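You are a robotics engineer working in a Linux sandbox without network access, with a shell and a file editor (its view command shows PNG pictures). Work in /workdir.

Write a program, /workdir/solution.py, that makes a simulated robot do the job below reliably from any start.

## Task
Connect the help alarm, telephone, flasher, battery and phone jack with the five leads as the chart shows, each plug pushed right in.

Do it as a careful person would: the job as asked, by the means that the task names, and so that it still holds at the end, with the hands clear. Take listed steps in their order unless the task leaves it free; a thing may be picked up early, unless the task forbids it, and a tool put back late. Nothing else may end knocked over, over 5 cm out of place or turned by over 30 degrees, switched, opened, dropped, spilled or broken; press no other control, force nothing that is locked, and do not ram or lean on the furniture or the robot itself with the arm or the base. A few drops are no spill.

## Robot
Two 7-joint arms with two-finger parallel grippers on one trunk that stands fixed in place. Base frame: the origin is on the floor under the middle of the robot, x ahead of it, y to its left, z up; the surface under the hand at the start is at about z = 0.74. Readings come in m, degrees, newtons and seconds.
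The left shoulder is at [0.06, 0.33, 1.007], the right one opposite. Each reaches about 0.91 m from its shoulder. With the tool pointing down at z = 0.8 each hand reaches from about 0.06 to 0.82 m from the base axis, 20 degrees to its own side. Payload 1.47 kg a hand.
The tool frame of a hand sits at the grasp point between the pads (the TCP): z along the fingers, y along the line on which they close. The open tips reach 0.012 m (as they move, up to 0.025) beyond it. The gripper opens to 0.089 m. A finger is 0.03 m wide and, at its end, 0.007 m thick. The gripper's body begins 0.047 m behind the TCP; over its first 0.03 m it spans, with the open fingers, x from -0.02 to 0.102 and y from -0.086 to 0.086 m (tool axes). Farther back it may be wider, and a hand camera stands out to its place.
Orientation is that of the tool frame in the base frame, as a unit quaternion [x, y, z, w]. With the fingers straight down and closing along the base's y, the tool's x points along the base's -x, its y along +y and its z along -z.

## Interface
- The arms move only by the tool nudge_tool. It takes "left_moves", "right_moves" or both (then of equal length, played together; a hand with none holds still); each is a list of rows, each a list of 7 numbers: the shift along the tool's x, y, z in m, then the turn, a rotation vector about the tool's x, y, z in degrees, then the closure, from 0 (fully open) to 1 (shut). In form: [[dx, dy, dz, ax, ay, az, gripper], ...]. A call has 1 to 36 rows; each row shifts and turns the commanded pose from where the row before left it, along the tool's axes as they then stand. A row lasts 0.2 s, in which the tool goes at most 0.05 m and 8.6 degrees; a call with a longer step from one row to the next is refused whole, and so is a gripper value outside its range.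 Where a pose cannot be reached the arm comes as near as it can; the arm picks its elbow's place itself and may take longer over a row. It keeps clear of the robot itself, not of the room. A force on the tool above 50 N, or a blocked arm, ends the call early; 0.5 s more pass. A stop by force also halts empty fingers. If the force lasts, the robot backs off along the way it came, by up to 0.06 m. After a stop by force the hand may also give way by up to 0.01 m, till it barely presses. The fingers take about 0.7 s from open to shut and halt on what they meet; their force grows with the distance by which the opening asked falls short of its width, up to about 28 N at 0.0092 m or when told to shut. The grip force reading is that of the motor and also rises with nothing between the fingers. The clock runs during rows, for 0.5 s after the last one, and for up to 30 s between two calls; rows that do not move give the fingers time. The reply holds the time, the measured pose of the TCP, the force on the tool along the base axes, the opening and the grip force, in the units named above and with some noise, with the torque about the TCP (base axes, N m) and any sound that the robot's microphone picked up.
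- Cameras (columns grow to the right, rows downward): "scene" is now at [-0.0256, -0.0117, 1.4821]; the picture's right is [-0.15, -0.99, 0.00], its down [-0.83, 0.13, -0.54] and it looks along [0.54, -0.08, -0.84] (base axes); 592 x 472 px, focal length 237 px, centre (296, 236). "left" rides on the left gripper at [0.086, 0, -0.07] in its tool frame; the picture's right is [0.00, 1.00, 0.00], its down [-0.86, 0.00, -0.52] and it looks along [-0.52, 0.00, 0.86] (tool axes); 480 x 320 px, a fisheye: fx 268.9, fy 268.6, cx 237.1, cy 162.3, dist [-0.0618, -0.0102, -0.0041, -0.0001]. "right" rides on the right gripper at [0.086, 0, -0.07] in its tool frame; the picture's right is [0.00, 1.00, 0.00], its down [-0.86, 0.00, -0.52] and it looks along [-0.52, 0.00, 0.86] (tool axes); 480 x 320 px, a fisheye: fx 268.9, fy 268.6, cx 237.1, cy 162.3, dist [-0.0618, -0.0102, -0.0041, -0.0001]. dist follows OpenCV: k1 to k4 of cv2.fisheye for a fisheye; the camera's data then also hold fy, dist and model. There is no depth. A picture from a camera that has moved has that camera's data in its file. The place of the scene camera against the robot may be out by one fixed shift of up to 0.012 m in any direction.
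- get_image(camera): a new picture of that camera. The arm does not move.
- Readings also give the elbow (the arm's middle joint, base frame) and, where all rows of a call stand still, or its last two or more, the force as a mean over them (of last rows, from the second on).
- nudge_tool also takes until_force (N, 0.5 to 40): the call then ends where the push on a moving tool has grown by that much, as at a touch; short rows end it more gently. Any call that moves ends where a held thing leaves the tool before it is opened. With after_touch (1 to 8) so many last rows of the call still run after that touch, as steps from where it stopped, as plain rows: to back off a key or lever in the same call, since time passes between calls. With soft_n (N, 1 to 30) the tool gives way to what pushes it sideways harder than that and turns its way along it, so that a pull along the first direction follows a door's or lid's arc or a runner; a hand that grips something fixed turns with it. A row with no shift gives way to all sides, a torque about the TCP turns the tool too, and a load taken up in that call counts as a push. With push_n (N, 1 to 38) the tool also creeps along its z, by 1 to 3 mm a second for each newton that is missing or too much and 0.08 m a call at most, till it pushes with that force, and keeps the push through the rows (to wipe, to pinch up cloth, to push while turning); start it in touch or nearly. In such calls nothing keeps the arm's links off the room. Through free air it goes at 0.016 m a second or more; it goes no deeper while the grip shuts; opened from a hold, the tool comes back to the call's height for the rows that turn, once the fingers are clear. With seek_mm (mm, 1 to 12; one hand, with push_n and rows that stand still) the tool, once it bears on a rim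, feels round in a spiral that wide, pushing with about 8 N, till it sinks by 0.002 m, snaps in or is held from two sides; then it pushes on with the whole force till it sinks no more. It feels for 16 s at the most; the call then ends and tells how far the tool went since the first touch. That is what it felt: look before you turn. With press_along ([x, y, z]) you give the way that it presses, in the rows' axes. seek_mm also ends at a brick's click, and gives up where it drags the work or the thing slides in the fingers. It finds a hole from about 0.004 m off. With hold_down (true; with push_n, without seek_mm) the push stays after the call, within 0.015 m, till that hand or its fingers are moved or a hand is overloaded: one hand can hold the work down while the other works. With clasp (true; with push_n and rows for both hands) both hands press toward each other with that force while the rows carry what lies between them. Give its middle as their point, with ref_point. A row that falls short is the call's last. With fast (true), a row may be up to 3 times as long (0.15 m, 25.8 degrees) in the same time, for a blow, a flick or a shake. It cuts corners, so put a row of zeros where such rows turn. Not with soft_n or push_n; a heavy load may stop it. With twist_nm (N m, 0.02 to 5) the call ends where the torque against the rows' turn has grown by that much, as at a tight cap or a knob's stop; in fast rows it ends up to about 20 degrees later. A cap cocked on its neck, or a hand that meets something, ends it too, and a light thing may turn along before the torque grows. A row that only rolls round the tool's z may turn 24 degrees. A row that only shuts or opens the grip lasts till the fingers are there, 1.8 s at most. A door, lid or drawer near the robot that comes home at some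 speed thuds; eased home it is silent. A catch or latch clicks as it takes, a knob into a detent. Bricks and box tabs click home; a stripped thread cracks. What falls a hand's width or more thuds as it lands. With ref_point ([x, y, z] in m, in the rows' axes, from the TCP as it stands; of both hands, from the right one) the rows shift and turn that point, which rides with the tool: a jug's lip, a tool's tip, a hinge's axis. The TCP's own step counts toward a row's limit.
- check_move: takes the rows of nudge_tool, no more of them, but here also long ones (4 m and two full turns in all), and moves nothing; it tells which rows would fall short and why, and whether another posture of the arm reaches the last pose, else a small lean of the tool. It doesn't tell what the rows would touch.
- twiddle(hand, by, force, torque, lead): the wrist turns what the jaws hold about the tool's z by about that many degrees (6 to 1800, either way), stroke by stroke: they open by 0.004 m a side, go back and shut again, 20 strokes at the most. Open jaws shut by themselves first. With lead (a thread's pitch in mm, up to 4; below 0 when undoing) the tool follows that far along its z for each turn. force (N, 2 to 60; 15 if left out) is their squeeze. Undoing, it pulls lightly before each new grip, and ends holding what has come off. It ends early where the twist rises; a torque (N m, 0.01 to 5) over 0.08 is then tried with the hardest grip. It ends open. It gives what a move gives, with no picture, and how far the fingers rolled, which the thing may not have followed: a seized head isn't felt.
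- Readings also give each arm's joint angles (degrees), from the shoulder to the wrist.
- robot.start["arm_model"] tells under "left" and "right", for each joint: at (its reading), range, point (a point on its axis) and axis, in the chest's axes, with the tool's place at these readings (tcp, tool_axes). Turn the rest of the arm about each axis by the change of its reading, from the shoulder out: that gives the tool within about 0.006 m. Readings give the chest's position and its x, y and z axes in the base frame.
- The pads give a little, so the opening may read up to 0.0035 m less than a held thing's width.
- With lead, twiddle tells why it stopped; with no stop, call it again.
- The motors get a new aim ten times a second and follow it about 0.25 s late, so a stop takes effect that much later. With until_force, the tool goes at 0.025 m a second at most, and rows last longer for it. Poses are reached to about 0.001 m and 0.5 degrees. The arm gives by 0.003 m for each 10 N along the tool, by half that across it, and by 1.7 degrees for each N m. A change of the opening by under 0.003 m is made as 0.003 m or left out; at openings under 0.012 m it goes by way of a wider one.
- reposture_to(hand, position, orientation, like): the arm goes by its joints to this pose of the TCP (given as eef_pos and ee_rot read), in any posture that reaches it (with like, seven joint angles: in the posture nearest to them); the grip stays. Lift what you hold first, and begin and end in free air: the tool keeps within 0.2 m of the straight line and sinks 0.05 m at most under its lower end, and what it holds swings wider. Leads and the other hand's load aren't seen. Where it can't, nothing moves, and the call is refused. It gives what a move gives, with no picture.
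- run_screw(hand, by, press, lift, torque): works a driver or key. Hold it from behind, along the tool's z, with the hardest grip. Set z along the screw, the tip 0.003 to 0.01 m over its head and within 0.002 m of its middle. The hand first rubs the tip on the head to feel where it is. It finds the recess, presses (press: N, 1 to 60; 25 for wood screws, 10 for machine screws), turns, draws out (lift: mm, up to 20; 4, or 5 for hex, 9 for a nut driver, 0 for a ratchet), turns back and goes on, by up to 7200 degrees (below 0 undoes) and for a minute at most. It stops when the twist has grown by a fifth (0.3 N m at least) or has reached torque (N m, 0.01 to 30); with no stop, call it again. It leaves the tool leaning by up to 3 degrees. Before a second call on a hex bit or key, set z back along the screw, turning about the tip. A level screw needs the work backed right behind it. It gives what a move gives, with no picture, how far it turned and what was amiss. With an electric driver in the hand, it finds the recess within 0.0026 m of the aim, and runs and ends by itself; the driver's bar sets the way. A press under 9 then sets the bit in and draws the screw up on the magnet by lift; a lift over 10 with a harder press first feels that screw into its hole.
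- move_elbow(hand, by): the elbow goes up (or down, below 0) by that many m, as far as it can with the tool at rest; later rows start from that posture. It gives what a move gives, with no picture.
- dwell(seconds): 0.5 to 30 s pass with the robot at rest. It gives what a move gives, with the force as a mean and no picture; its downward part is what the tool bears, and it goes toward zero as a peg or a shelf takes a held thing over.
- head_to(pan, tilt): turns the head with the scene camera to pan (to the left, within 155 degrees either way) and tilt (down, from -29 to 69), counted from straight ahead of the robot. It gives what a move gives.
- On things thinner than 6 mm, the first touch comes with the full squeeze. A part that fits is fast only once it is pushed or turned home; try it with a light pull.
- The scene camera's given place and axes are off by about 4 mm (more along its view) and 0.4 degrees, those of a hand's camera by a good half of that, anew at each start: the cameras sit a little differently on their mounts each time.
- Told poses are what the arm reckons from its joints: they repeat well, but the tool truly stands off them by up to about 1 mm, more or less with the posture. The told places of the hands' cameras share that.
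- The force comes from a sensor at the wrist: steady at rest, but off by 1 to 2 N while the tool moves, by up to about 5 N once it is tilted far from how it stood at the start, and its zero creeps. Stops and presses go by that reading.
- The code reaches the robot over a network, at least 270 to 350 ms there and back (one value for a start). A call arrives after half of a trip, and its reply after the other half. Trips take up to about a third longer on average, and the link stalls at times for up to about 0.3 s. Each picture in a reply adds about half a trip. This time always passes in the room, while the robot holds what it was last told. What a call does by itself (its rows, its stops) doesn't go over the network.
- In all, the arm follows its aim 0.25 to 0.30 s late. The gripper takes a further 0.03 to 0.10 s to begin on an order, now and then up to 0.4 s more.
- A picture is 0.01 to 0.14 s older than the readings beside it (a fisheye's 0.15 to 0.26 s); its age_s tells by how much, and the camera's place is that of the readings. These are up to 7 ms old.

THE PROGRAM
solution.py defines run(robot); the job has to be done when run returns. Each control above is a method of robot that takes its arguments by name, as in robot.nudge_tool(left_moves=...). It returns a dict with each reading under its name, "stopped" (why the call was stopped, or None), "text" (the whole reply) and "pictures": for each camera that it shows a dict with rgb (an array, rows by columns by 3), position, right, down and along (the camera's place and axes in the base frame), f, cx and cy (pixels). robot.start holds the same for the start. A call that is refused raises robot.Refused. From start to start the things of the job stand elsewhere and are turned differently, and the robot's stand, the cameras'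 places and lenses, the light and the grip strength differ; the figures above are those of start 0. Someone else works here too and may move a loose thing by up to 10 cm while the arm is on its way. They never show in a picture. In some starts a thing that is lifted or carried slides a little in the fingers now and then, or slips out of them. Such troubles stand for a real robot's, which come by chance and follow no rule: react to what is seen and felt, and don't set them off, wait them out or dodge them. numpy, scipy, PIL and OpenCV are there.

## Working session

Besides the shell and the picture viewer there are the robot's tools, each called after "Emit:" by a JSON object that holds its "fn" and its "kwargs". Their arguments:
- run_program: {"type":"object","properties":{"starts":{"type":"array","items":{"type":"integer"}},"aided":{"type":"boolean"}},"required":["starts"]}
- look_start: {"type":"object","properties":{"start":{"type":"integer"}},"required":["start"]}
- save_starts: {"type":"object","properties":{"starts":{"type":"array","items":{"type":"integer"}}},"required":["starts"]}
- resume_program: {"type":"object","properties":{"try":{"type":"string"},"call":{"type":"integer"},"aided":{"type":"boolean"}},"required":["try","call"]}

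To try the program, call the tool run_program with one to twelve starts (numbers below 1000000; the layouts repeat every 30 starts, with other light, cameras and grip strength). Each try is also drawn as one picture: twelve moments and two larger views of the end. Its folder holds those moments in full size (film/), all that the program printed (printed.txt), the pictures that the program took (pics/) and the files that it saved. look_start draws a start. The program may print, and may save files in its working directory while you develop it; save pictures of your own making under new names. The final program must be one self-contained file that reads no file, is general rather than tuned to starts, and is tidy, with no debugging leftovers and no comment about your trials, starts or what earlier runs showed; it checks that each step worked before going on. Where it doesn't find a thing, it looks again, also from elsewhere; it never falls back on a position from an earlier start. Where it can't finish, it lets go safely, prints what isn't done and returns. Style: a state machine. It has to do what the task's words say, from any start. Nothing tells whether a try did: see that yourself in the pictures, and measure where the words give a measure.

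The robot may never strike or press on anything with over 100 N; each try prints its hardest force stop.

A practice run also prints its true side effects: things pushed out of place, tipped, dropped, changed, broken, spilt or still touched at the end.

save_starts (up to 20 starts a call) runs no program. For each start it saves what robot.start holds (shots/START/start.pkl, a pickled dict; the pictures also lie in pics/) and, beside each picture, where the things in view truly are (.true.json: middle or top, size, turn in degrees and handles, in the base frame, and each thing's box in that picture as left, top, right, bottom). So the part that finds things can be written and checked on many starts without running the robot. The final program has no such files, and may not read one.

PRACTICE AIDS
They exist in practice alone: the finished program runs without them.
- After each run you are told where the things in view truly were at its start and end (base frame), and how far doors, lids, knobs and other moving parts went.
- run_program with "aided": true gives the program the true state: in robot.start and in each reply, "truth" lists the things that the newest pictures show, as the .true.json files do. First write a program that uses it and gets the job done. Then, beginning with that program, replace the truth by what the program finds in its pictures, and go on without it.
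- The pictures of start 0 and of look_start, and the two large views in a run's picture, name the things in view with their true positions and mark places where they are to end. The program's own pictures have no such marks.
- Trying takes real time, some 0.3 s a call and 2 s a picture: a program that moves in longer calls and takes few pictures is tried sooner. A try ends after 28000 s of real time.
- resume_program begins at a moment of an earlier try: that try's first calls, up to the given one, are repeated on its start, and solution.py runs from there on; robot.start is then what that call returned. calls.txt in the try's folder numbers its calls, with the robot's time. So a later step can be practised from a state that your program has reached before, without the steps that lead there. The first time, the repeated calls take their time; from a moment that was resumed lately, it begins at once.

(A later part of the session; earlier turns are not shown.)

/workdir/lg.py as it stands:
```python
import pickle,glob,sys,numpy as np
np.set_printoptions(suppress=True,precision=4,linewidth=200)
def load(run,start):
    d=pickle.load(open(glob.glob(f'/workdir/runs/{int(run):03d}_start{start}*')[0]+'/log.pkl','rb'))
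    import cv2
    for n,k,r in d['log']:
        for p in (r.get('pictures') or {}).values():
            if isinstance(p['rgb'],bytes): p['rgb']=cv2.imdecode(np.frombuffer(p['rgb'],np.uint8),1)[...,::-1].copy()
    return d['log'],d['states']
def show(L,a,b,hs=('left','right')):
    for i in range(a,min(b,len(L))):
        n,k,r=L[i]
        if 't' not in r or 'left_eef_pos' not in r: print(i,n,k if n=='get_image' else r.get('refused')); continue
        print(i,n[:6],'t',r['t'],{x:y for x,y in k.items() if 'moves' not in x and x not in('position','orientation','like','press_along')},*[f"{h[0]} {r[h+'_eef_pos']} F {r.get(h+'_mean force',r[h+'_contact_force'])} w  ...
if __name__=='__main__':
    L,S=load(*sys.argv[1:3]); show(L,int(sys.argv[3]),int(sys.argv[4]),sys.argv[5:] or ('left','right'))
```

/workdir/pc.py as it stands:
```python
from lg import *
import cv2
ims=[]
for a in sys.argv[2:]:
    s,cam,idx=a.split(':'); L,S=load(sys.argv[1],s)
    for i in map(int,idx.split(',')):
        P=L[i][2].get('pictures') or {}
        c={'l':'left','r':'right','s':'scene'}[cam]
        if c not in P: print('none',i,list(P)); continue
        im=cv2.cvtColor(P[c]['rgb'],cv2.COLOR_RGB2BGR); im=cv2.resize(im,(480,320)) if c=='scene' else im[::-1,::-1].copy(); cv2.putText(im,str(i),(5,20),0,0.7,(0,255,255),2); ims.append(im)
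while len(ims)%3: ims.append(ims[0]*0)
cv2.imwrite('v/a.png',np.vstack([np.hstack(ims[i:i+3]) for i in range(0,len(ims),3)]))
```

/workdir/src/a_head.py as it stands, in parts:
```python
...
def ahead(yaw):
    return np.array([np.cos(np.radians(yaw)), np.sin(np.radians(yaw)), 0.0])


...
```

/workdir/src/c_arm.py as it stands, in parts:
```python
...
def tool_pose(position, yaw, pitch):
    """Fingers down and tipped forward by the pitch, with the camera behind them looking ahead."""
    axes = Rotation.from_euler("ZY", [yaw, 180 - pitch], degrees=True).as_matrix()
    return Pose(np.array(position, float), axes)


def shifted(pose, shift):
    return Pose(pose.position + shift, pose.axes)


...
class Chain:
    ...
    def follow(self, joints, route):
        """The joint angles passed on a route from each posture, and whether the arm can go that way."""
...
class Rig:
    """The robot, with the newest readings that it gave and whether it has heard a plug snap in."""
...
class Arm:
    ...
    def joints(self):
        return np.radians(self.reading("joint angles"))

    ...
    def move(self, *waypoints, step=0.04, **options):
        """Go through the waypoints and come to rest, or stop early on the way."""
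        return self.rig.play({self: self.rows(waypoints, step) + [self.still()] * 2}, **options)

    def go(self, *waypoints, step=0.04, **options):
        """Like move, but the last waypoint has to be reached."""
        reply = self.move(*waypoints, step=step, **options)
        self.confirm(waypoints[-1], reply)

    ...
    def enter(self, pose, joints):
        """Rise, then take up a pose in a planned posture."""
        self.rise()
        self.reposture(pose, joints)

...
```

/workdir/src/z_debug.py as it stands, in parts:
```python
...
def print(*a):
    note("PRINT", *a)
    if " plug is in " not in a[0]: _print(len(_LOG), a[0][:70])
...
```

```bash
cd /workdir; cat build.sh mkres.py src/z_debug.py | head -120; cp solution.py bak/solution_031_debug.py
cat src/a_head.py src/b_vision.py src/c_arm.py src/d_geo.py > solution.py; cat >> solution.py <<'E'

def note(*a): pass
def run(robot):
    np.set_printoptions(precision=1, suppress=True, linewidth=200)
    rig = Rig(robot); arm = rig.right
    arm.enter(tool_pose((0.66,-0.33,0.97),0,7), np.radians([-40,70,80,70,-75,80,-150]))
    arm.go(tool_pose((0.66,-0.33,0.86),0,7))
    for yaw in (4,8,11,14,16,18,20,22,24,26,28):
        pose = tool_pose((0.69,-0.33,0.86),yaw,7)
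        pred = arm.chain.follow(arm.joints[None], [arm.pose, pose])[0][-1,0]
        r = arm.move(pose)
        j1 = np.degrees(arm.joints)
        e = 1000*(arm.pose.position-pose.position), Rotation.from_matrix(arm.pose.axes.T @ pose.axes).as_rotvec(degrees=True)
        arm.move(shifted(pose,0.01*ahead(yaw)), pose, step=0.003)
        print(yaw, np.degrees(pred)[[2,6]], j1[[2,6]], *e, np.degrees(arm.joints)[[2,6]], 1000*(arm.pose.position-pose.position), r["stopped"])
E
```

```text
#!/bin/bash
# build.sh [LIMIT] : debug build ; build.sh final
cd /workdir
if [ "$1" = final ]; then cat src/[a-e]_*.py | grep -v '^ *note(' > solution.py
else cat src/[a-e]_*.py src/z_debug.py > solution.py; echo "LIMIT = ${1:-0}" >> solution.py; fi
python3 -m py_compile solution.py && wc -l solution.py
"""mkres.py run start call code : solution.py that takes up the logged job at a call"""
import sys,pickle,subprocess,numpy as np
from lg import load
run,s,i,code=int(sys.argv[1]),int(sys.argv[2]),int(sys.argv[3]),sys.argv[4]
L,S=load(run,s); sn=[x for x in S if x[1]<=i+1][-1][2]
subprocess.run(['./build.sh',sys.argv[5] if len(sys.argv)>5 else '0'])
def plain(x):
    if isinstance(x,np.ndarray): return 'np.array(%r)'%x.tolist()
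    if isinstance(x,dict): return '{'+','.join('%r:%s'%(k,plain(v)) for k,v in x.items())+'}'
    return repr(x)
src=open('solution.py').read()
src=src.replace('job = Job(_Robot(robot)); job.run()','job = _resume(robot); job.run()').replace('        state = State.SURVEY\n        while','        state = self.first\n        while')
src+=f'''
def _resume(robot):
    r=_Robot(robot); r.start=dict(r.start,arm_model={plain(L[0][2]['arm_model'])}); r.start["chest position"]={L[0][2]['chest position']}
    J=Job(r); sn={plain(sn)}
    J.faces=sn['faces']; J.home=set(sn['home']); J.pushed=set(J.home); J.row=J.rig.left.chain.row=J.rig.right.chain.row=sn['row']
    for a in J.rig.arms: a.mount=sn['mounts'][a.name]; a.aim_fingers(a.opening if a.opening>0.017 else 0)
    t=sn['task']; _STATES.append(('resume',0,sn)); J.first=State.SURVEY
    if t: J.task=task=Task(t['colour'],t['end'],t['plug'],J.seat_at(t['end']),t['rest'],t['hold'],Grip(*t['grip']),getattr(J.rig,t['arm']),None,[],0,t['landing'] and Grip(*t['landing']))
    {code}
    return J
'''
open('solution.py','w').write(src)


# ---- DEBUG
import pickle as _pk, time as _tm, traceback as _tb
np.set_printoptions(suppress=True, precision=4, linewidth=220)
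_LOG, _NOTES = [], open("notes.txt", "w")
def _fmt(x):
    if isinstance(x, (float, np.floating)): return "%.2f" % x if abs(x) > 0.1 else "%.4f" % x
    if isinstance(x, (list, tuple)): return "[" + " ".join(map(_fmt, x)) + "]"
    return str(x)
def note(*a):
    _NOTES.write("  %d " % len(_LOG) + " ".join(map(_fmt, a)) + "\n"); _NOTES.flush()
_print = print
def print(*a):
    note("PRINT", *a)
    if " plug is in " not in a[0]: _print(len(_LOG), a[0][:70])
def _pack(r):
    enc = lambda im: cv2.imencode(".jpg", im[..., ::-1], [cv2.IMWRITE_JPEG_QUALITY, 94, cv2.IMWRITE_JPEG_SAMPLING_FACTOR, cv2.IMWRITE_JPEG_SAMPLING_FACTOR_444])[1].tobytes()
    return {**r, "pictures": {c: {**p, "rgb": enc(p["rgb"])} for c, p in (r.get("pictures") or {}).items()}}
class _Robot:
    def __init__(s, r): s.r, s.start, s.Refused = r, r.start, r.Refused; _LOG.append(("start", {}, _pack(r.start)))
    def __getattr__(s, n):
        def f(**k):
            try: r = getattr(s.r, n)(**k)
            except s.Refused as e:
                _LOG.append((n, k, {"refused": str(e)})); note("! refused", n, str(e)[:150]); raise
            _LOG.append((n, k, _pack(r)))
            if r.get("stopped") or r.get("heard"): note("!", n, r.get("stopped"), r.get("heard"))
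            return r
        return f
_STATES = []
def _wrap(name):
    g = getattr(Job, name)
    def f(self):
        t = self.task
        snap = dict(faces={k: v.copy() for k, v in self.faces.items()}, home=set(self.home), row=self.row.copy(),
                    mounts={a.name: a.mount for a in self.rig.arms},
                    task=t and dict(colour=t.colour, end=t.end, plug=t.plug.copy(), hold=t.hold.copy(), landing=t.landing and tuple(t.landing), rest=t.rest, arm=t.arm.name, grip=tuple(t.grip), misses=t.misses))
        if name == "push" and _STATES[-1][0] == "push": return g(self)
        _STATES.append((name, len(_LOG), snap))
        _NOTES.write("%s call %d t %.0f real %.0f %s\n" % (name.upper(), len(_LOG), self.rig.readings["t"], _tm.time() - _T0,
                     "" if name != "hover" else " ".join(map(_fmt, (t.colour, t.end, t.arm.name, t.plug, t.rest, tuple(t.grip), t.cost, len(t.swings), np.degrees(t.joints).round())))))
        if LIMIT and len(self.home) >= LIMIT and name == "survey": return None
        return g(self)
    setattr(Job, name, f)
for _s in State: _wrap(_s.name.lower())
_T0 = _tm.time()
def run(robot):
    job = None
    try:
        job = Job(_Robot(robot)); job.run()
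    except Exception:
        _print(_tb.format_exc()[-900:]); note(_tb.format_exc())
    finally:
        _pk.dump(dict(log=_LOG, states=_STATES), open("log.pkl", "wb"))
        _print("home", len(job.home), "calls", len(_LOG), "real %.0f" % (_tm.time() - _T0))
```

Emit:
{"fn": "resume_program", "kwargs": {"try": "031_start178", "call": 2}}

```text
start 178: the program ran to its end; ended at 58 s after 24 calls; force stops 0; side effects: none; picture: runs/032_start178/film.png
truly, at the start (base frame, m): grey lead middle [0.452, 0.128, 0.743]; grey plug middle [0.567, 0.196, 0.746], turned -81.0 degrees; grey plug middle [0.579, 0.095, 0.747], turned -76.0 degrees; blue lead middle [0.436, 0.25, 0.743]; blue plug middle [0.527, 0.345, 0.746], turned -65.0 degrees; blue plug middle [0.57, 0.255, 0.746], turned -66.0 degrees; yellow lead middle [0.603, -0.281, 0.743]; yellow plug middle [0.735, -0.267, 0.746], turned -106.0 degrees; yellow plug middle [0.708, -0.363, 0.746], turned -106.0 degrees; red lead middle [0.504, 0.025, 0.743]; red plug middle [0.628, 0.071, 0.746], turned -93.0 degrees; red plug middle [0.622, -0.031, 0.746], turned -94.0 degrees; black lead middle [0.508, -0.041, 0.744]; black plug middle [0.626, 0.015, 0.746], turned -87.0 degrees; black plug middle [0.632, -0.085, 0.746], turned -87.0 degrees; big button telephone middle [0.72, 0.274, 0.795], turned -78.0 degrees
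truly, at the end (base frame, m): grey lead middle [0.452, 0.128, 0.743]; grey plug middle [0.567, 0.196, 0.746], turned -81.0 degrees; grey plug middle [0.579, 0.095, 0.747], turned -76.0 degrees; blue lead middle [0.436, 0.25, 0.743]; blue plug middle [0.527, 0.345, 0.746], turned -65.0 degrees; blue plug middle [0.57, 0.255, 0.746], turned -66.0 degrees; yellow lead middle [0.603, -0.281, 0.743]; yellow plug middle [0.735, -0.267, 0.746], turned -106.0 degrees; yellow plug middle [0.708, -0.363, 0.746], turned -106.0 degrees; red lead middle [0.504, 0.025, 0.743]; red plug middle [0.628, 0.071, 0.746], turned -93.0 degrees; red plug middle [0.622, -0.031, 0.746], turned -94.0 degrees; black lead middle [0.508, -0.041, 0.744]; black plug middle [0.626, 0.015, 0.746], turned -87.0 degrees; black plug middle [0.632, -0.085, 0.746], turned -87.0 degrees; backup power pack middle [0.802, -0.124, 0.784], turned -77.0 degrees
4 [  86.7 -148. ] [  86.2 -148.7] [-0.1 -0.4  0. ] [ 0.  -0.3  0.4] [  85.9 -147.9] [0.5 0.6 0.5] None
8 [  86.3 -152.3] [  86.9 -152.2] [-0.6 -0.6 -0.3] [-0.  -0.3 -0.1] [  86.7 -152. ] [0.2 0.3 0. ] None
11 [  86.9 -155.4] [  86.8 -155.6] [ 0.3 -0.1  0.5] [ 0.3 -0.1  0. ] [  86.5 -155.6] [-0.1 -0.2 -0.3] None
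14 [  86.7 -158.6] [  87.7 -158.6] [-0.4 -0.6  0.5] [-0.3 -0.1  0.2] [  87.5 -158.5] [ 0.1  0.9 -0.3] None
16 [  87.6 -160.6] [  87.5 -160.4] [ 0.2 -0.5 -0.1] [ 0.2 -0.  -0.2] [  87.1 -160.5] [-0.1 -0.3  0.1] None
18 [  87.4 -162.8] [  87.3 -163.1] [0.  0.5 0. ] [ 0.2 -0.   0.2] [  86.8 -163.2] [ 0.7 -0.6 -0.4] None
20 [  87.1 -165. ] [  88.2 -164.4] [-0.7  0.6  0.6] [-0.   0.4 -0.1] [  87.7 -164.8] [-0.3 -0.5 -0.7] None
22 [  87.9 -166.9] [  87.7 -167.2] [0.8 0.3 0.2] [ 0.1 -0.1  0.1] [  87.5 -167.1] [-0.6 -0.5 -0.2] None
24 [  87.7 -169.1] [  87.6 -168.7] [ 0.4  0.6 -0.2] [-0.3  0.3 -0.2] [  88.3 -169.3] [-0.5 -0.1  0.3] None
26 [  88.4 -171.1] [  88.3 -171.3] [ 0.5 -0.3  0.5] [ 0.  -0.1  0. ] [  88.  -171.2] [ 0.   0.1 -0.7] None
28 [  88.2 -173.3] [  88.1 -173.1] [ 0.1 -0.1  0.4] [-0.1 -0.  -0.3] [  87.8 -173.7] [-0.3 -0.4  0.3] None
```

```bash
cd /workdir; cp bak/solution_031_debug.py solution.py; cat src/b_vision.py; cat ed.py
```

```text
# --------------------------------------------------------------------------- seeing

CAMERA_PLACE = np.array([0.0853, 0.0001, -0.0711])
CAMERA_AXES = np.array([[0, -0.8561, -0.5168], [1, 0, 0], [0, -0.5168, 0.8561]])

# Outline of an open finger in the tool frame (mm): ends of each edge, and a point inside it.
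FINGER_EDGES = [
    ((10.9, 44.4, 9.7), (-10.5, 44.4, 9.6), 8), ((-14.0, 44.4, 5.0), (-14.0, 44.4, -20.8), 10),
    ((15, 53.0, -11.4), (15, 53.1, -25.6), 7), ((15, 52.1, 5.9), (15, 52.1, -3.3), 4),
    ((15, 47.0, 9.9), (15, 49.5, 9.7), 3), ((15, 63.2, -43.0), (15, 67.3, -47.2), 4),
    ((15, 56.5, -30.9), (15, 58.5, -31.2), 3),
]
FINGER_MIDDLE = (6, 44.4, -8)
LINK_MIDDLE = (15, 56, -44)


def fisheye(picture, rays):
    """Pixels at which a hand camera sees rays given in its own axes."""
    radius = np.hypot(rays[..., 0], rays[..., 1]) + 1e-9
    angle = np.minimum(np.arctan2(radius, rays[..., 2]), 1.35)
    square = angle * angle
    k1, k2, k3, k4 = picture["dist"]
    scale = angle * (1 + square * (k1 + square * (k2 + square * (k3 + square * k4)))) / radius
    return np.stack([picture["cx"] + picture["f"] * scale * rays[..., 0],
                     picture["cy"] + picture["fy"] * scale * rays[..., 1]], -1)


def sample(image, pixels):
    """Values of a float image at an array (rows, columns, 2) of pixels; zero outside it."""
    pixels = pixels.astype(np.float32)
    return np.vstack([cv2.remap(image, pixels[i:i + 20000], None, cv2.INTER_LINEAR)
                      for i in range(0, len(pixels), 20000)])


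def blur(image, sigma):
    return cv2.GaussianBlur(image.astype(np.float32), (0, 0), sigma)


def camera_mount(picture):
    """Where the camera truly sits in the tool frame, from the outline of the open fingers."""
    def pixels(points):
        return fisheye(picture, (points - CAMERA_PLACE) @ CAMERA_AXES)

    points, normals = [], []
    for start, end, count in FINGER_EDGES:
        for mirror in np.array([[1e-3, 1e-3, 1e-3], [1e-3, -1e-3, 1e-3]]):
            edge = np.linspace(start, end, count) * mirror
            along = pixels(edge[-1]) - pixels(edge[0])
            normal = along[::-1] * [1, -1] / np.linalg.norm(along)
            inside = pixels(mirror * (LINK_MIDDLE if start[2] < -30 else FINGER_MIDDLE))
            points.append(edge)
            normals += [normal * np.sign((pixels(edge).mean(0) - inside) @ normal)] * count
    points, normals = np.vstack(points), np.array(normals)
    grey = blur(np.sqrt(picture["rgb"].mean(2)), 1.0)
    best = np.zeros(4)      # the camera's shift, and how far blur has swollen the outline
    for step, reach in ((1e-3, 11), (4e-4, 2), (1.5e-4, 2), (5e-5, 2)):
        steps = np.arange(-reach, reach + 1) * step
        tries = best + lattice(steps, steps, steps, steps * 1000 if reach == 2 else [0])
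        outline = pixels(points - tries[:, None, :3]) + normals * tries[:, None, 3:]
        contrast = sample(grey, outline + 1.5 * normals) - sample(grey, outline - 1.5 * normals)
        scores = np.tanh(contrast / 4).mean(1)
        best = tries[scores.argmax()]
    return CAMERA_PLACE + best[:3], scores.max()


def finger_reach(opening):
    """How far the finger tips stand beyond the TCP."""
    return np.interp(opening, [0.03, 0.053, 0.072, 0.089], [0.025, 0.022, 0.018, 0.012])


class View:
    """A hand camera's picture with its true place, turned into maps that patterns are read from."""

    def __init__(self, picture, tcp, mount, opening):
        self.picture = picture
        self.axes = np.array([picture["right"], picture["down"], picture["along"]], float).T
        tool = self.axes @ CAMERA_AXES.T
        self.position = tcp + tool @ mount
        rows, columns = np.indices(picture["rgb"].shape[:2])
        self.seen = (np.hypot(columns - picture["cx"], rows - picture["cy"]) < 243).astype(np.float32)
        tip, half = finger_reach(opening), opening / 2
        for side in (-1, 1):
            pad = lattice([-0.016, 0.016], [half - 0.0005, half + 0.010], [tip - 0.04, tip])
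            link = np.vstack([lattice([-0.016, 0.016], [half + 0.001, half + 0.020], [tip - 0.039]),
                              lattice([-0.016, 0.020], [0.008 + half / 2, 0.050 + half / 1.5], [-0.047])])
            for part in (pad, link):
                self.hide(tcp + (part * [1, side, 1]) @ tool.T)
        self.tone = self.against_wood()
        self.maps = {}

    def against_wood(self):
        """Brightness, warmth and greenness of each pixel against those of the wood near it."""
        red, green, blue = np.log(blur(self.picture["rgb"], 0.7) + 4).transpose(2, 0, 1)
        tone = np.dstack([(red + green + blue) / 3, red - blue, green - (red + blue) / 2])
        wood = np.array([4.3, 0.73, 0.08])
        for reach in ((1.2, 0.28, 0.09), (0.8, 0.15, 0.06), (0.8, 0.15, 0.06)):
            bare = (np.abs(tone - wood) < reach).all(2) & (self.seen > 0)
            if bare.any():
                wood = np.median(tone[bare], 0)
        near = (blur(tone * bare[..., None], 18) + 0.03 * wood) / (blur(bare, 18) + 0.03)[..., None]
        return (tone - near).astype(np.float32)

    def project(self, points):
        return fisheye(self.picture, (points - self.position) @ self.axes)

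    def sharpness(self, points):
        """1 for points near the camera and the picture's middle, falling to 0 where small things blur."""
        radius = np.linalg.norm(self.project(points) - (self.picture["cx"], self.picture["cy"]), axis=-1)
        return ramp(radius, 215, 130) * ramp(np.linalg.norm(points - self.position, axis=-1), 0.55, 0.33)

    def hide(self, corners):
        """Leave out what the convex body with these corners covers."""
        ends = np.array([(a, b) for a in corners for b in corners])
        edges = np.linspace(ends[:, 0], ends[:, 1], 7).reshape(-1, 3)
        if (((edges - self.position) @ self.axes)[:, 2] > 0).any():
            cv2.fillConvexPoly(self.seen, cv2.convexHull(np.round(self.project(edges)).astype(np.int32)), 0)

    def without(self, colours):
        """The same view with the cords of some colours painted over by what lies beside them."""
        cords = blur(np.max([0 * self.seen, *map(self.map, colours)], 0) > 0.2, 1.0) > 0.1
        paint = ~cords * self.seen
        weighted = np.dstack([self.tone * paint[..., None], paint])
        spread = blur(weighted, 2.2) + 0.05 * blur(weighted, 6)
        beside = spread[..., :3] / (spread[..., 3:] + 1e-4)
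        painted = copy(self)
        painted.tone, painted.maps = np.where(cords[..., None], beside, self.tone), {"not wood": self.map("not wood")}
        return painted

    def map(self, name):
        """For each pixel, how well (0 to 1) it answers to the name."""
        if name not in self.maps:
            self.maps[name] = self.make_map(name).astype(np.float32)
        return self.maps[name]

    def make_map(self, name):
        if name.startswith("not "):
            return 1 - self.map(name[4:])
        if name in SHADES:
            return np.prod([ramp(self.tone[..., part], *limits) for part, *limits in SHADES[name]], 0)
        if name == "wood":
            bright, warm, green = self.tone.transpose(2, 0, 1)
            tint = np.maximum(np.hypot(warm, 1.5 * green), -warm - 0.4 * bright)
            return ramp(tint, 0.38, 0.12) * ramp(bright, -1.0, -0.55)
        if name.endswith(" tint"):
            full = np.array(TINTS[name[:-5]]) * (1, 1.5)
            tint = self.tone[..., 1:] * (1, 1.5)
            share = tint @ full / (full @ full)
            return ramp(share, 0.15, 0.85) * ramp(np.linalg.norm(tint - share[..., None] * full, axis=2), 0.6, 0.3)
        if name.endswith(" cord"):
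            return cv2.morphologyEx(self.map(name[:-5]), cv2.MORPH_OPEN, np.ones((3, 3)))
        if name == "keys":
            return ramp(blur(self.map("dark print"), 5), 0.08, 0.25) * self.map("not wood")
        grey = blur(self.picture["rgb"].mean(2), 0.7)
        disc = cv2.getStructuringElement(cv2.MORPH_ELLIPSE, (19, 19))
        if name == "dark print":
            ground = cv2.morphologyEx(grey, cv2.MORPH_CLOSE, disc)
            return ramp((ground - grey) / (ground + 10), 0.04, 0.6)
        ground = cv2.morphologyEx(grey, cv2.MORPH_OPEN, disc)
        return ramp((grey - ground) / (ground + 25), 0.06, 0.8)

    def read(self, name, points):
        """The map's values at rows of points, and how far each point is in sight."""
        pixels = self.project(points)
        seen = sample(self.seen, pixels)
        return sample(self.map(name), pixels) * seen, seen

    def score(self, pattern, poses, needed=0.7):
        """How well a pattern fits at each pose; a part of it that is mostly out of sight counts less."""
        total = 0
        for name, points, weight in pattern:
            values, seen = self.read(name, place(poses, points))
            total = total + weight * values.sum(1) / np.maximum(seen.sum(1), needed * len(points))
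        return total

    def refine(self, pattern, pose, levels, needed=0.7):
        """Climb to the best fit near a pose; each level gives a shift, a turn and their multiples."""
        for shift, turn, count in levels:
            steps = np.arange(-count, count + 1)
            poses = around(pose, lattice(steps * shift, steps * shift, np.unique(steps * turn)))
            scores = self.score(pattern, poses, needed)
            pose = poses[scores.argmax()]
        return pose, scores.max()


# --------------------------------------------------------------------------- finding devices

def on_face(sides, heights):
    return lattice([0], sides, heights)


def oval(side, width, height, square):
    """Points on an outline round a socket's middle."""
    angles = np.radians(np.arange(0, 360, 22.5))
    rim = np.column_stack([np.cos(angles), np.sin(angles)])
    if square:
        rim /= np.abs(rim).max(1, keepdims=True)
    rim = rim * (width / 2, height / 2) + (side, SOCKET_AXIS)
    return np.column_stack([np.zeros(len(rim)), rim])


def socket_pattern(device, sockets, weight):
    """Dark holes in a light face, or light rings on a dark one."""
    def outlines(*margins):
        return np.vstack([oval(s.side, s.kind.hole[0] + 2 * m, s.kind.hole[1] + 2 * m, s.kind.keyed)
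                          for s in sockets for m in margins])

    if device.shade == "charcoal":
        return [("light print", outlines(0.0006), 2 * weight),
                ("light print", outlines(-0.002, 0.003), -2 * weight)]
    return [("dark print", outlines(-0.0007), weight), ("dark print", outlines(0.0012), -weight)]


def face_pattern(device, margin, taken=()):
    """A device's front: its colour over the wood, its lettering and its free sockets."""
    ink = "light print" if device.shade == "charcoal" else "dark print"
    half = device.width / 2 - margin - 0.002
    sides = span(-half, half, device.width / 24)
    words = [(0.0, *device.title)] + [(s.side, s.label, *device.labels) for s in device.sockets.values()]
    letters, borders = [], []
    for side, width, foot, head in words:
        across = span(side - width / 2 + 0.001, side + width / 2 - 0.001, 0.002 + margin / 2)
        upright = span(foot + 0.001, head - 0.001, 0.003)
        letters.append(on_face(across, upright))
        borders += [on_face(across, [foot - 0.003]), on_face(across[::2], [head + 0.003]),
                    on_face([side - width / 2 - 0.003, side + width / 2 + 0.003], np.repeat(upright, 2))]
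    pattern = [("wood", on_face(sides, [device.foot - margin]), 0.5),
               ("not wood", on_face(sides, [device.foot + margin]), 0.5),
               (ink, np.vstack(letters), 1.5), (ink, np.vstack(borders), -1.5)]
    free = [socket for label, socket in device.sockets.items() if label not in taken]
    return pattern + (socket_pattern(device, free, 1.0) if free else [])


def block_pattern(device):
    """A face of the right shade and width that stands on the wood, with the device's mark on top."""
    half = device.width / 2
    sides = np.linspace(-half + 0.006, half - 0.006, 8)
    shade, forward, left, height = device.mark
    return [("wood", on_face(sides, [-0.012]), 0.5),
            (device.shade, on_face(sides, [0.014, 0.026, 0.063]), 1.0),
            ("wood", on_face([-half - 0.011, half + 0.011], [0.0, 0.008]), 0.3),
            (shade, lattice(np.linspace(*forward, 3), np.linspace(*left, 4), [height]), 0.7)]


def box(pose, forward, left, height):
    return place(pose, lattice(forward, left, height))


def device_box(name, pose, margin=0.0):
    device = DEVICES[name]
    half = device.width / 2 + margin + (0.018 if device.friction == FIXED else 0)
    return box(pose, [-margin, device.depth], [-half, half], [0, device.height])


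def fit_face(view, name, pose, taken=(), needed=0.7):
    """The exact pose of a face that is known to within a centimetre, and the fit's score."""
    device = DEVICES[name]
    pose, _ = view.refine(face_pattern(device, 0.005, taken), pose, [(0.003, 2.5, 4), (0.0015, 1.2, 2)], needed)
    return view.refine(face_pattern(device, 0.002, taken), pose,
                       [(0.0008, 0.6, 3), (0.0003, 0.3, 2), (0.00012, 0.12, 2)], needed)


def rated_face(view, name, pose, taken=()):
    """Like fit_face, with a score for the whole device (about 3 or more if it is plainly there)."""
    device = DEVICES[name]
    pose, score = fit_face(view, name, pose, taken)
    no_holes = 0.4 if len(taken) == len(device.sockets) else 0.0
    return pose, 0.7 * score + no_holes + view.score(block_pattern(device), pose[None])[0]


def find_face(view, name, taken=()):
    """Search a whole view for a device's face; gives its pose and its score."""
    device = DEVICES[name]
    cells = lattice(span(0.30, 0.95, 0.006), span(-0.70, 0.70, 0.007), [0])
    scores = view.score([("wood", on_face([-0.01, 0.01], [-0.012]), 0.5),
                         (device.shade, on_face([-0.012, 0.012], [0.014, 0.026]), 0.5)], cells)
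    cells = cells[np.argsort(-scores)[:2000]]
    poses = (cells[:, None] + lattice([0], [0], span(-56, 56, 7))).reshape(-1, 3)
    scores = view.score(block_pattern(device), poses)
    finds = []
    for _ in range(3):
        guess = poses[scores.argmax()]
        scores[np.linalg.norm(poses[:, :2] - guess[:2], axis=1) < 0.015] = -1
        finds.append(rated_face(view, name, guess, taken))
    return max(finds, key=lambda find: find[1])


def row_of(faces):
    """The middle of the row of devices, whose ends are fixed to the table."""
    left, right = faces["phone jack"], faces["flasher"]
    return np.array([*(left + right)[:2] / 2, np.degrees(np.arctan2(right[0] - left[0], left[1] - right[1]))])


def sight_socket(view, name, label, face, taken):
    """A face's pose from close by, set sideways by the one hole; the score is that of the hole."""
    device = DEVICES[name]
    pattern = face_pattern(device, 0.002, taken) + socket_pattern(device, [device.sockets[label]], 1.0)
    face, _ = view.refine(pattern, face, [(0.001, 0, 7), (0.0003, 0, 2), (0.00012, 0, 2)], 0.35)
    moves = lattice(span(-0.002, 0.002, 0.0002), span(-0.002, 0.002, 0.0001), [0])
    scores = view.score(socket_pattern(device, [device.sockets[label]], 1.0), around(face, moves), 0.5)
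    best = moves[scores >= scores.max() - 0.1 * abs(scores.max())].mean(0)
    note("hole", best * 1000)
    return np.array([*spot(face, 0, best[1])[:2], face[2]]), scores.max()


# --------------------------------------------------------------------------- finding plugs

def on_plug(forward, left):
    return lattice(forward, left, [PLUG_AXIS])


def plug_pattern(colour):
    """A thick stretch of the lead's colour with the thin boot and cord on one end only."""
    other = "not " + colour
    cord = lattice(span(-0.044, -0.026, 0.003), [0], [0.004])
    beyond = span(0.020, 0.030, 0.005) + (0.011 if colour == "grey" else 0)
    return [(colour, on_plug(span(-0.011, 0.011, 0.0037), [-0.004, 0, 0.004]), 0.30),
            (colour, on_plug([-0.021, -0.017], [0]), 0.08),
            ("not wood", cord, 0.14),
            (other, on_plug(span(-0.010, 0.010, 0.005), [-0.013, 0.013]), 0.18),
            (other, on_plug([-0.030, -0.025, -0.020], [-0.0075, 0.0075]), 0.12),
            (other, on_plug(beyond, [-0.003, 0, 0.003]), 0.10),
            ("wood", on_plug([-0.03, 0, 0.03], [-0.022, 0.022]), 0.08)]


def outline_pattern(colour, view, pose):
    """Points just inside and just outside the outline that a plug's body shows in this view."""
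    kind = kind_of(colour)
    slope = np.abs(local(pose, view.position)) / (view.position[2] - TABLE - PLUG_AXIS)
    end = BODY / 2 + PLUG_AXIS * slope[0] * (1 if kind.keyed else 0.6)
    half = kind.width / 2 + PLUG_AXIS * slope[1] if kind.keyed else PLUG_AXIS * np.hypot(1, slope[1])

    def ring(margin):
        points = [on_plug(span(-0.011, 0.011, 0.002), [-half - margin, half + margin]),
                  on_plug([-end - margin] * 3, [-0.0055, 0.0055]),
                  on_plug(span(-0.024, -0.018, 0.002), [-0.003 - margin, 0.003 + margin])]
        if colour != "grey":
            points.append(on_plug([end + margin], span(-0.005, 0.005, 0.002)))
        return np.vstack(points)

    return [(f"{colour} tint", ring(-0.001), 0.5), (f"not {colour} tint", ring(0.001), 0.5)]


def colour_share(view, colour, pose):
    """How much of a plug's body at this pose shows its colour."""
    return view.score([(colour, on_plug(span(-0.010, 0.010, 0.002), [-0.0035, 0, 0.0035]), 1.0)], pose[None], 0.8)[0]


def on_table(view, pose):
    """From 0 to 1: how surely there is wood on both sides of a pose."""
    beside = [on_plug(span(-0.04, 0.01, 0.01), side * span(0.018, 0.04, 0.007)) for side in (-1, 1)]
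    wood, seen = view.read("wood", np.array([place(pose, points) for points in beside]))
    return ramp((wood + 0.3 * (1 - seen)).mean(1).min(), 0.1, 0.4)


def plug_score(view, colour, pose):
    """From 0 to 1: how surely a plug of this colour lies at the pose."""
    def share(name, forward, left):
        return view.score([(name, on_plug(forward, left), 1.0)], pose[None], 0.8)[0]

    flanks = share(f"{colour} tint", span(-0.010, 0.010, 0.002), [-0.0045, 0.0045])
    thick = min(colour_share(view, colour, pose) + 0.1, flanks)
    corded = share("not wood", span(-0.034, -0.024, 0.002), [0])
    gates = ramp(thick, 0.4, 0.75) * ramp(corded, 0.1, 0.5) * on_table(view, pose)
    return gates * view.score(plug_pattern(colour), pose[None], 0.9)[0]


def likely(yaw):
    """A plug that seems to point back at the robot has more often a cord lying across its nose."""
    return 1 - 0.2 * ramp(np.abs(wrap(yaw)), 100, 140)


def fit_outline(view, colour, pose):
    """The exact pose of a plug that is known to within a few millimetres."""
    levels = [(0.0012, 3, 3), (0.0005, 1.2, 2), (0.0002, 0.5, 2)]
    return view.refine(outline_pattern(colour, view, pose), pose, levels)[0]


def find_plugs(view, colour):
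    """Poses of the plugs of a colour that lie in a view, each with its score, the best first."""
    xs, ys = span(0.15, 0.90, 0.003), span(-0.70, 0.70, 0.003)
    cells = lattice(xs, ys, [TABLE + PLUG_AXIS]).reshape(len(xs), len(ys), 3)
    thick = blur(view.read(colour, cells)[0], 1.3) * ramp(blur(view.read("wood", cells)[0], 6), 0.1, 0.4)
    thick *= view.sharpness(cells) > 0
    found, own_cord = [], [(f"{colour} tint", lattice(span(-0.040, -0.028, 0.003), [0], [0.004]), 0.12)]
    for _ in range(7):
        row, column = np.unravel_index(thick.argmax(), thick.shape)
        if thick[row, column] < 0.4:
            break
        cv2.circle(thick, (int(column), int(row)), 5, 0, -1)
        steps = span(-0.012, 0.012, 0.003)
        poses = lattice(xs[row] + steps, ys[column] + steps, np.arange(-180, 180, 12))
        scores = view.score(plug_pattern(colour) + own_cord, poses, 0.9) * likely(poses[:, 2])
        pose = fit_outline(view, colour, poses[scores.argmax()])
        trust = likely(pose[2]) * (0.8 + 0.2 * view.sharpness(spot(pose)))
        found.append((pose, trust * plug_score(view, colour, pose)))
    return apart(found)


def alike(first, second):
    return np.linalg.norm(first[:2] - second[:2]) < 0.025 and abs(wrap(first[2] - second[2])) < 30


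def apart(found):
    """The best of each group of finds (pose, score, ...) that are the same plug."""
    kept = []
    for find in sorted(found, key=lambda find: -find[1]):
        if all((np.abs(local(other[0], find[0])) > (0.03, 0.009)).any() for other in kept):
            kept.append(find)
    return kept


def spot_plugs(view, colour, hanging):
    """Like find_plugs, but also finds those over which the cords of other leads hang."""
    covered = find_plugs(view.without(hanging), colour) if hanging else []
    return apart(find_plugs(view, colour)
                 + [(pose, 0.92 * score) for pose, score in covered if colour_share(view, colour, pose) > 0.2])


def occupied(views, pose):
    """How much of the place of a plug's body shows something else than wood, however it is looked at."""
    points = place(pose[None], on_plug(span(-0.010, 0.010, 0.002), [-0.0035, 0, 0.0035]))
    reads = [view.read("not wood", points) for view in views if view.sharpness(points).min() > 0.3]
    return min((values.mean() for values, seen in reads if seen.min() > 0.9), default=0.0)


def sight_plug(view, colour, plug):
    """The pose of a plug that lies between the open fingers, and how plain its outline is (0 to 1)."""
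    kind, pattern = kind_of(colour), []
    for name, way in ((f"{colour} tint", -1), (f"not {colour} tint", 1)):
        out = way * span(0.0005, 0.002, 0.00075)
        flanks = on_plug(span(-0.010, 0.010, 0.005), np.outer([-1, 1], kind.width / 2 + out).ravel())
        heel = lattice(-BODY / 2 - 3 * out, [-0.0058, 0.0058], [0 if kind.keyed else 0.003])
        across = [-0.0066, 0.0066] if colour == "grey" else [-0.002, 0, 0.002]
        brow = lattice(BODY / 2 + 2.5 * out, across, [2 * PLUG_AXIS])
        pattern += [(name, flanks, 0.25), (name, heel, 0.125), (name, brow, 0.125)]
    poses = around(plug, lattice(span(-0.030, 0.016, 0.002), span(-0.010, 0.010, 0.001), span(-16, 16, 8)))
    pose, score = view.refine(pattern, poses[view.score(pattern, poses).argmax()], [(0.0006, 3, 2), (0.0003, 1.5, 2)])
    return np.array([*spot(pose, -SEEMS_AHEAD[colour])[:2], pose[2]]), score


def follow_cord(view, colour, plug):
    """Flat poses along the cord behind a plug, 4 mm apart, and how much of its colour each shows."""
    tracks, shown, scores = np.array([[[*spot(plug, -BOOT)[:2], plug[2]]]]), np.ones((1, 1)), np.zeros(1)
    turns = np.array([-10, -5, 0, 5, 10])
    for _ in range(24):
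        places = place(tracks[:, -1], [0.003 * UP - 0.004 * ahead(turn) for turn in turns])
        tint = view.read("sooty" if colour == "black" else f"{colour} tint", places)[0]
        gains = scores[:, None] + tint + 0.3 * view.read("not wood", places)[0] - 0.002 * turns ** 2
        kept, turn = np.unravel_index(np.argsort(-gains, axis=None)[:300], gains.shape)
        steps = np.column_stack([places[kept, turn, :2], tracks[kept, -1, 2] + turns[turn]])
        tracks, scores = np.hstack([tracks[kept], steps[:, None]]), gains[kept, turn]
        shown = np.column_stack([shown[kept], tint[kept, turn]])
    return tracks[0], shown[0]


def bareness(views, poses):
    """For each pose, the share of plain wood where a plug and the fingers would be, in the best view."""
    zone = lattice(span(-0.050, 0.034, 0.003), span(-0.030, 0.030, 0.003), [0.002, 0.028])
    return np.max([view.read("wood", place(poses, zone))[0].mean(1)
                   * ramp(view.sharpness(place(poses, (0, 0, 0))[:, 0]), 0.1, 0.4) for view in views], 0)


def clutter(view, colour, plug, grip):
    """How many square millimetres of other things lie under the fingers of a grip or hang in their way.

    To fingers that stay high, little matters but a cord that would pass between them.
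    """
    front, outer = BODY / 2 - SET_BACK + grip.along, grip.opening / 2 + 0.008
    zone = lattice(span(front - 0.031, front + 0.002, 0.001), span(-outer, outer, 0.001), [0.003])
    own = np.interp(zone[:, 0], [-0.026, -0.017, -0.015, 0.021, 0.023], [0.0055, 0.007, 0.0105, 0.0105, 0])
    under = (view.read("not wood", place(plug[None], zone[np.abs(zone[:, 1]) >= own]))[0] > 0.6).sum()
    levels = place(plug, zone) + lattice([0], [0], [0.005, 0.017, 0.029])[:, None]
    over = sum((view.read(f"{other} cord", levels)[0] > 0.6).sum(0) for other in CHART if other != colour) / 5
    if grip in HIGH_GRIPS:
        return 0.1 * (under + over.sum()) + 4 * over[np.abs(zone[:, 1]) < 0.005].sum()
    return under + over.sum()


def filled(views, face, socket):
    """From 0 to 1: how plainly a plug's boot and cord stick out of a socket; 1 if no view shows the place."""
    sides = socket.side + span(-0.008, 0.008, 0.001)
    points = place(face[None], lattice(span(-0.044, -0.034, 0.002), sides, [SOCKET_AXIS]))
    reads = [view.read("not wood", points) for view in views if view.sharpness(points).min() > 0.3]
    return max((values.reshape(6, -1).max(1).mean() for values, seen in reads if seen.min() > 0.9), default=1.0)
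def sub(f,a,b):
    s=open(f).read(); assert s.count(a)==1,(f,a,s.count(a)); open(f,'w').write(s.replace(a,b))
def cut(f,a,b,new):
    s=open(f).read(); assert s.count(a)==1,(f,a,s.count(a)); i=s.index(a); j=s.index(b,i) if b else len(s); open(f,'w').write(s[:i]+new+s[j:])
A,B,C,D,E,Z=['/workdir/src/'+x+'.py' for x in ('a_head','b_vision','c_arm','d_geo','e_job','z_debug')]
```

```bash
cd /workdir; grep -n -E "hover share" runs/031_start178/notes.txt | head -20; python3 pc.py 31 178:r:713,741,778,963,1030,1294; for s in 27:129 27:147 28:134 31:181; do r=${s%:*}; t=${s#*:}; echo == $s; python3 nt.py $r $t | grep -B3 -A4 "^BACK_OFF" | grep -E "push|PRINT" | cut -c1-170; done
```

```text
42:  45 hover share 0.51 0.51
47:  50 hover share 0.50 0.50
704:  714 hover share 0.24 0.48
722:  743 hover share 0.43 0.64
869:  897 hover share 0.74 1.00
922:  964 hover share 0.15 0.15
943:  1002 hover share 0.0380 0.0144
961:  1031 hover share 0.26 0.45
979:  1061 hover share 0.12 0.0002
999:  1099 hover share 0.0000 0.0000
1047:  1189 hover share 0.0889 0.0177
1119:  1295 hover share 0.57 0.76
1142:  1327 hover share 0.15 0.43
1176:  1388 hover share 0.31 0.60
1197:  1412 hover share 0.24 0.48
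none 741 []
none 778 []
== 27:129
    push -3.0:0,0,-0 | 1.7:0,-0,-0 | 3.0:3,1,1 | 4.0:6,1,2 | 5.0:9,2,2 | 6.3:12,2,2 | 7.8:16,3,1 | 8.2:21,4,2
    push 9.0:24,4,2
  293 PRINT BACK_OFF: the red plug did not find its socket
== 27:147
    push -3.2:-0,-0,0 | 0.9:4,2,2 | 1.3:6,2,2 | 1.4:8,2,1 | 1.4:11,3,2
    push 1.5:13,3,2
    push -3.6:-0,-0,0 | 0.3:4,1,-0 | 0.8:7,2,1 | 0.8:11,4,3 | 0.9:13,3,2
    push 1.0:16,3,3
    push -3.7:-0,-0,-0 | -0.2:5,2,2 | -0.1:9,3,3 | 1.4:9,3,3 | 1.5:10,2,1 | 1.6:13,3,2 | 1.7:16,3,2 | 2.3:19,3,3 | 2.4:21,4,3 | 2.6:23,3,2 | 2.8:25,3,2 | 3.5:27,2,0 | 3.6
    push 4.7:33,3,2
    push -2.9:-0,-0,0 | 0.4:1,-2,-1 | 1.5:4,-1,0 | 2.1:7,1,1 | 2.3:10,2,1 | 2.4:12,2,2
    push 2.6:15,3,2
    push -3.3:0,0,-0 | -0.1:6,2,2 | 0.1:9,3,3 | 2.4:8,4,2 | 2.5:10,3,1 | 2.6:13,4,2 | 2.9:15,3,2 | 3.4:18,4,3 | 3.6:22,4,2 | 4.3:24,4,3 | 4.5:28,5,3 | 4.7:32,5,2 | 8.1:26
== 28:134
    push -3.5:-0,-0,-0 | 1.9:1,0,-0 | 2.4:5,0,-0
    push 4.4:3,1,-5
    push -3.3:0,0,0 | 1.7:1,1,-0 | 1.7:7,-0,2 | 1.8:12,-1,4
    push 2.0:14,-1,2
    push -3.6:0,0,0 | 2.3:0,0,0 | 3.8:2,1,-2 | 5.6:5,1,-2 | 7.0:9,-0,2 | 9.8:10,-0,1 | 12.0:11,-1,1* | 12.1:17,-2,4*
  126 PRINT the red plug is in 12 V of the battery
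    push -3.4:0,-0,0 | 2.6:0,0,0 | 4.1:2,1,1 | 4.3:9,0,4
    push 4.5:14,-1,5
    push -3.1:-0,0,-0 | 2.1:-0,-0,-0 | 3.6:-0,-0,-0 | 5.6:4,-0,2 | 6.8:8,-0,2 | 7.9:11,-0,3 | 8.0:17,-1,4
== 31:181
    push -3.2:0,0,-0 | 1.3:4,1,3 | 1.9:5,1,2 | 3.0:9,-0,3 | 3.0:13,-1,3 | 3.4:19,0,3 | 4.1:26,-0,5 | 4.4:31,-0,4
    push 4.5:33,-1,3
    push -2.8:0,0,-0 | 1.4:4,0,1 | 2.3:7,0,2 | 2.8:10,0,2 | 2.9:12,0,2 | 3.2:17,0,3 | 3.5:25,-1,4 | 4.3:29,-0,3
    push 4.5:35,-1,4
    push -2.7:0,0,-0 | 0.6:3,0,1 | 0.7:9,-1,3 | 2.6:11,0,4 | 2.8:14,-1,5 | 3.0:17,-0,3 | 3.2:24,1,4 | 4.1:29,-0,3
    push 4.5:36,0,4
    push -2.7:0,-0,0 | 1.6:0,-0,-0 | 2.5:5,-1,2 | 3.8:7,-2,3 | 4.2:13,-3,3 | 4.2:18,-3,3 | 5.2:24,-1,4 | 5.4:29,-1,4
```

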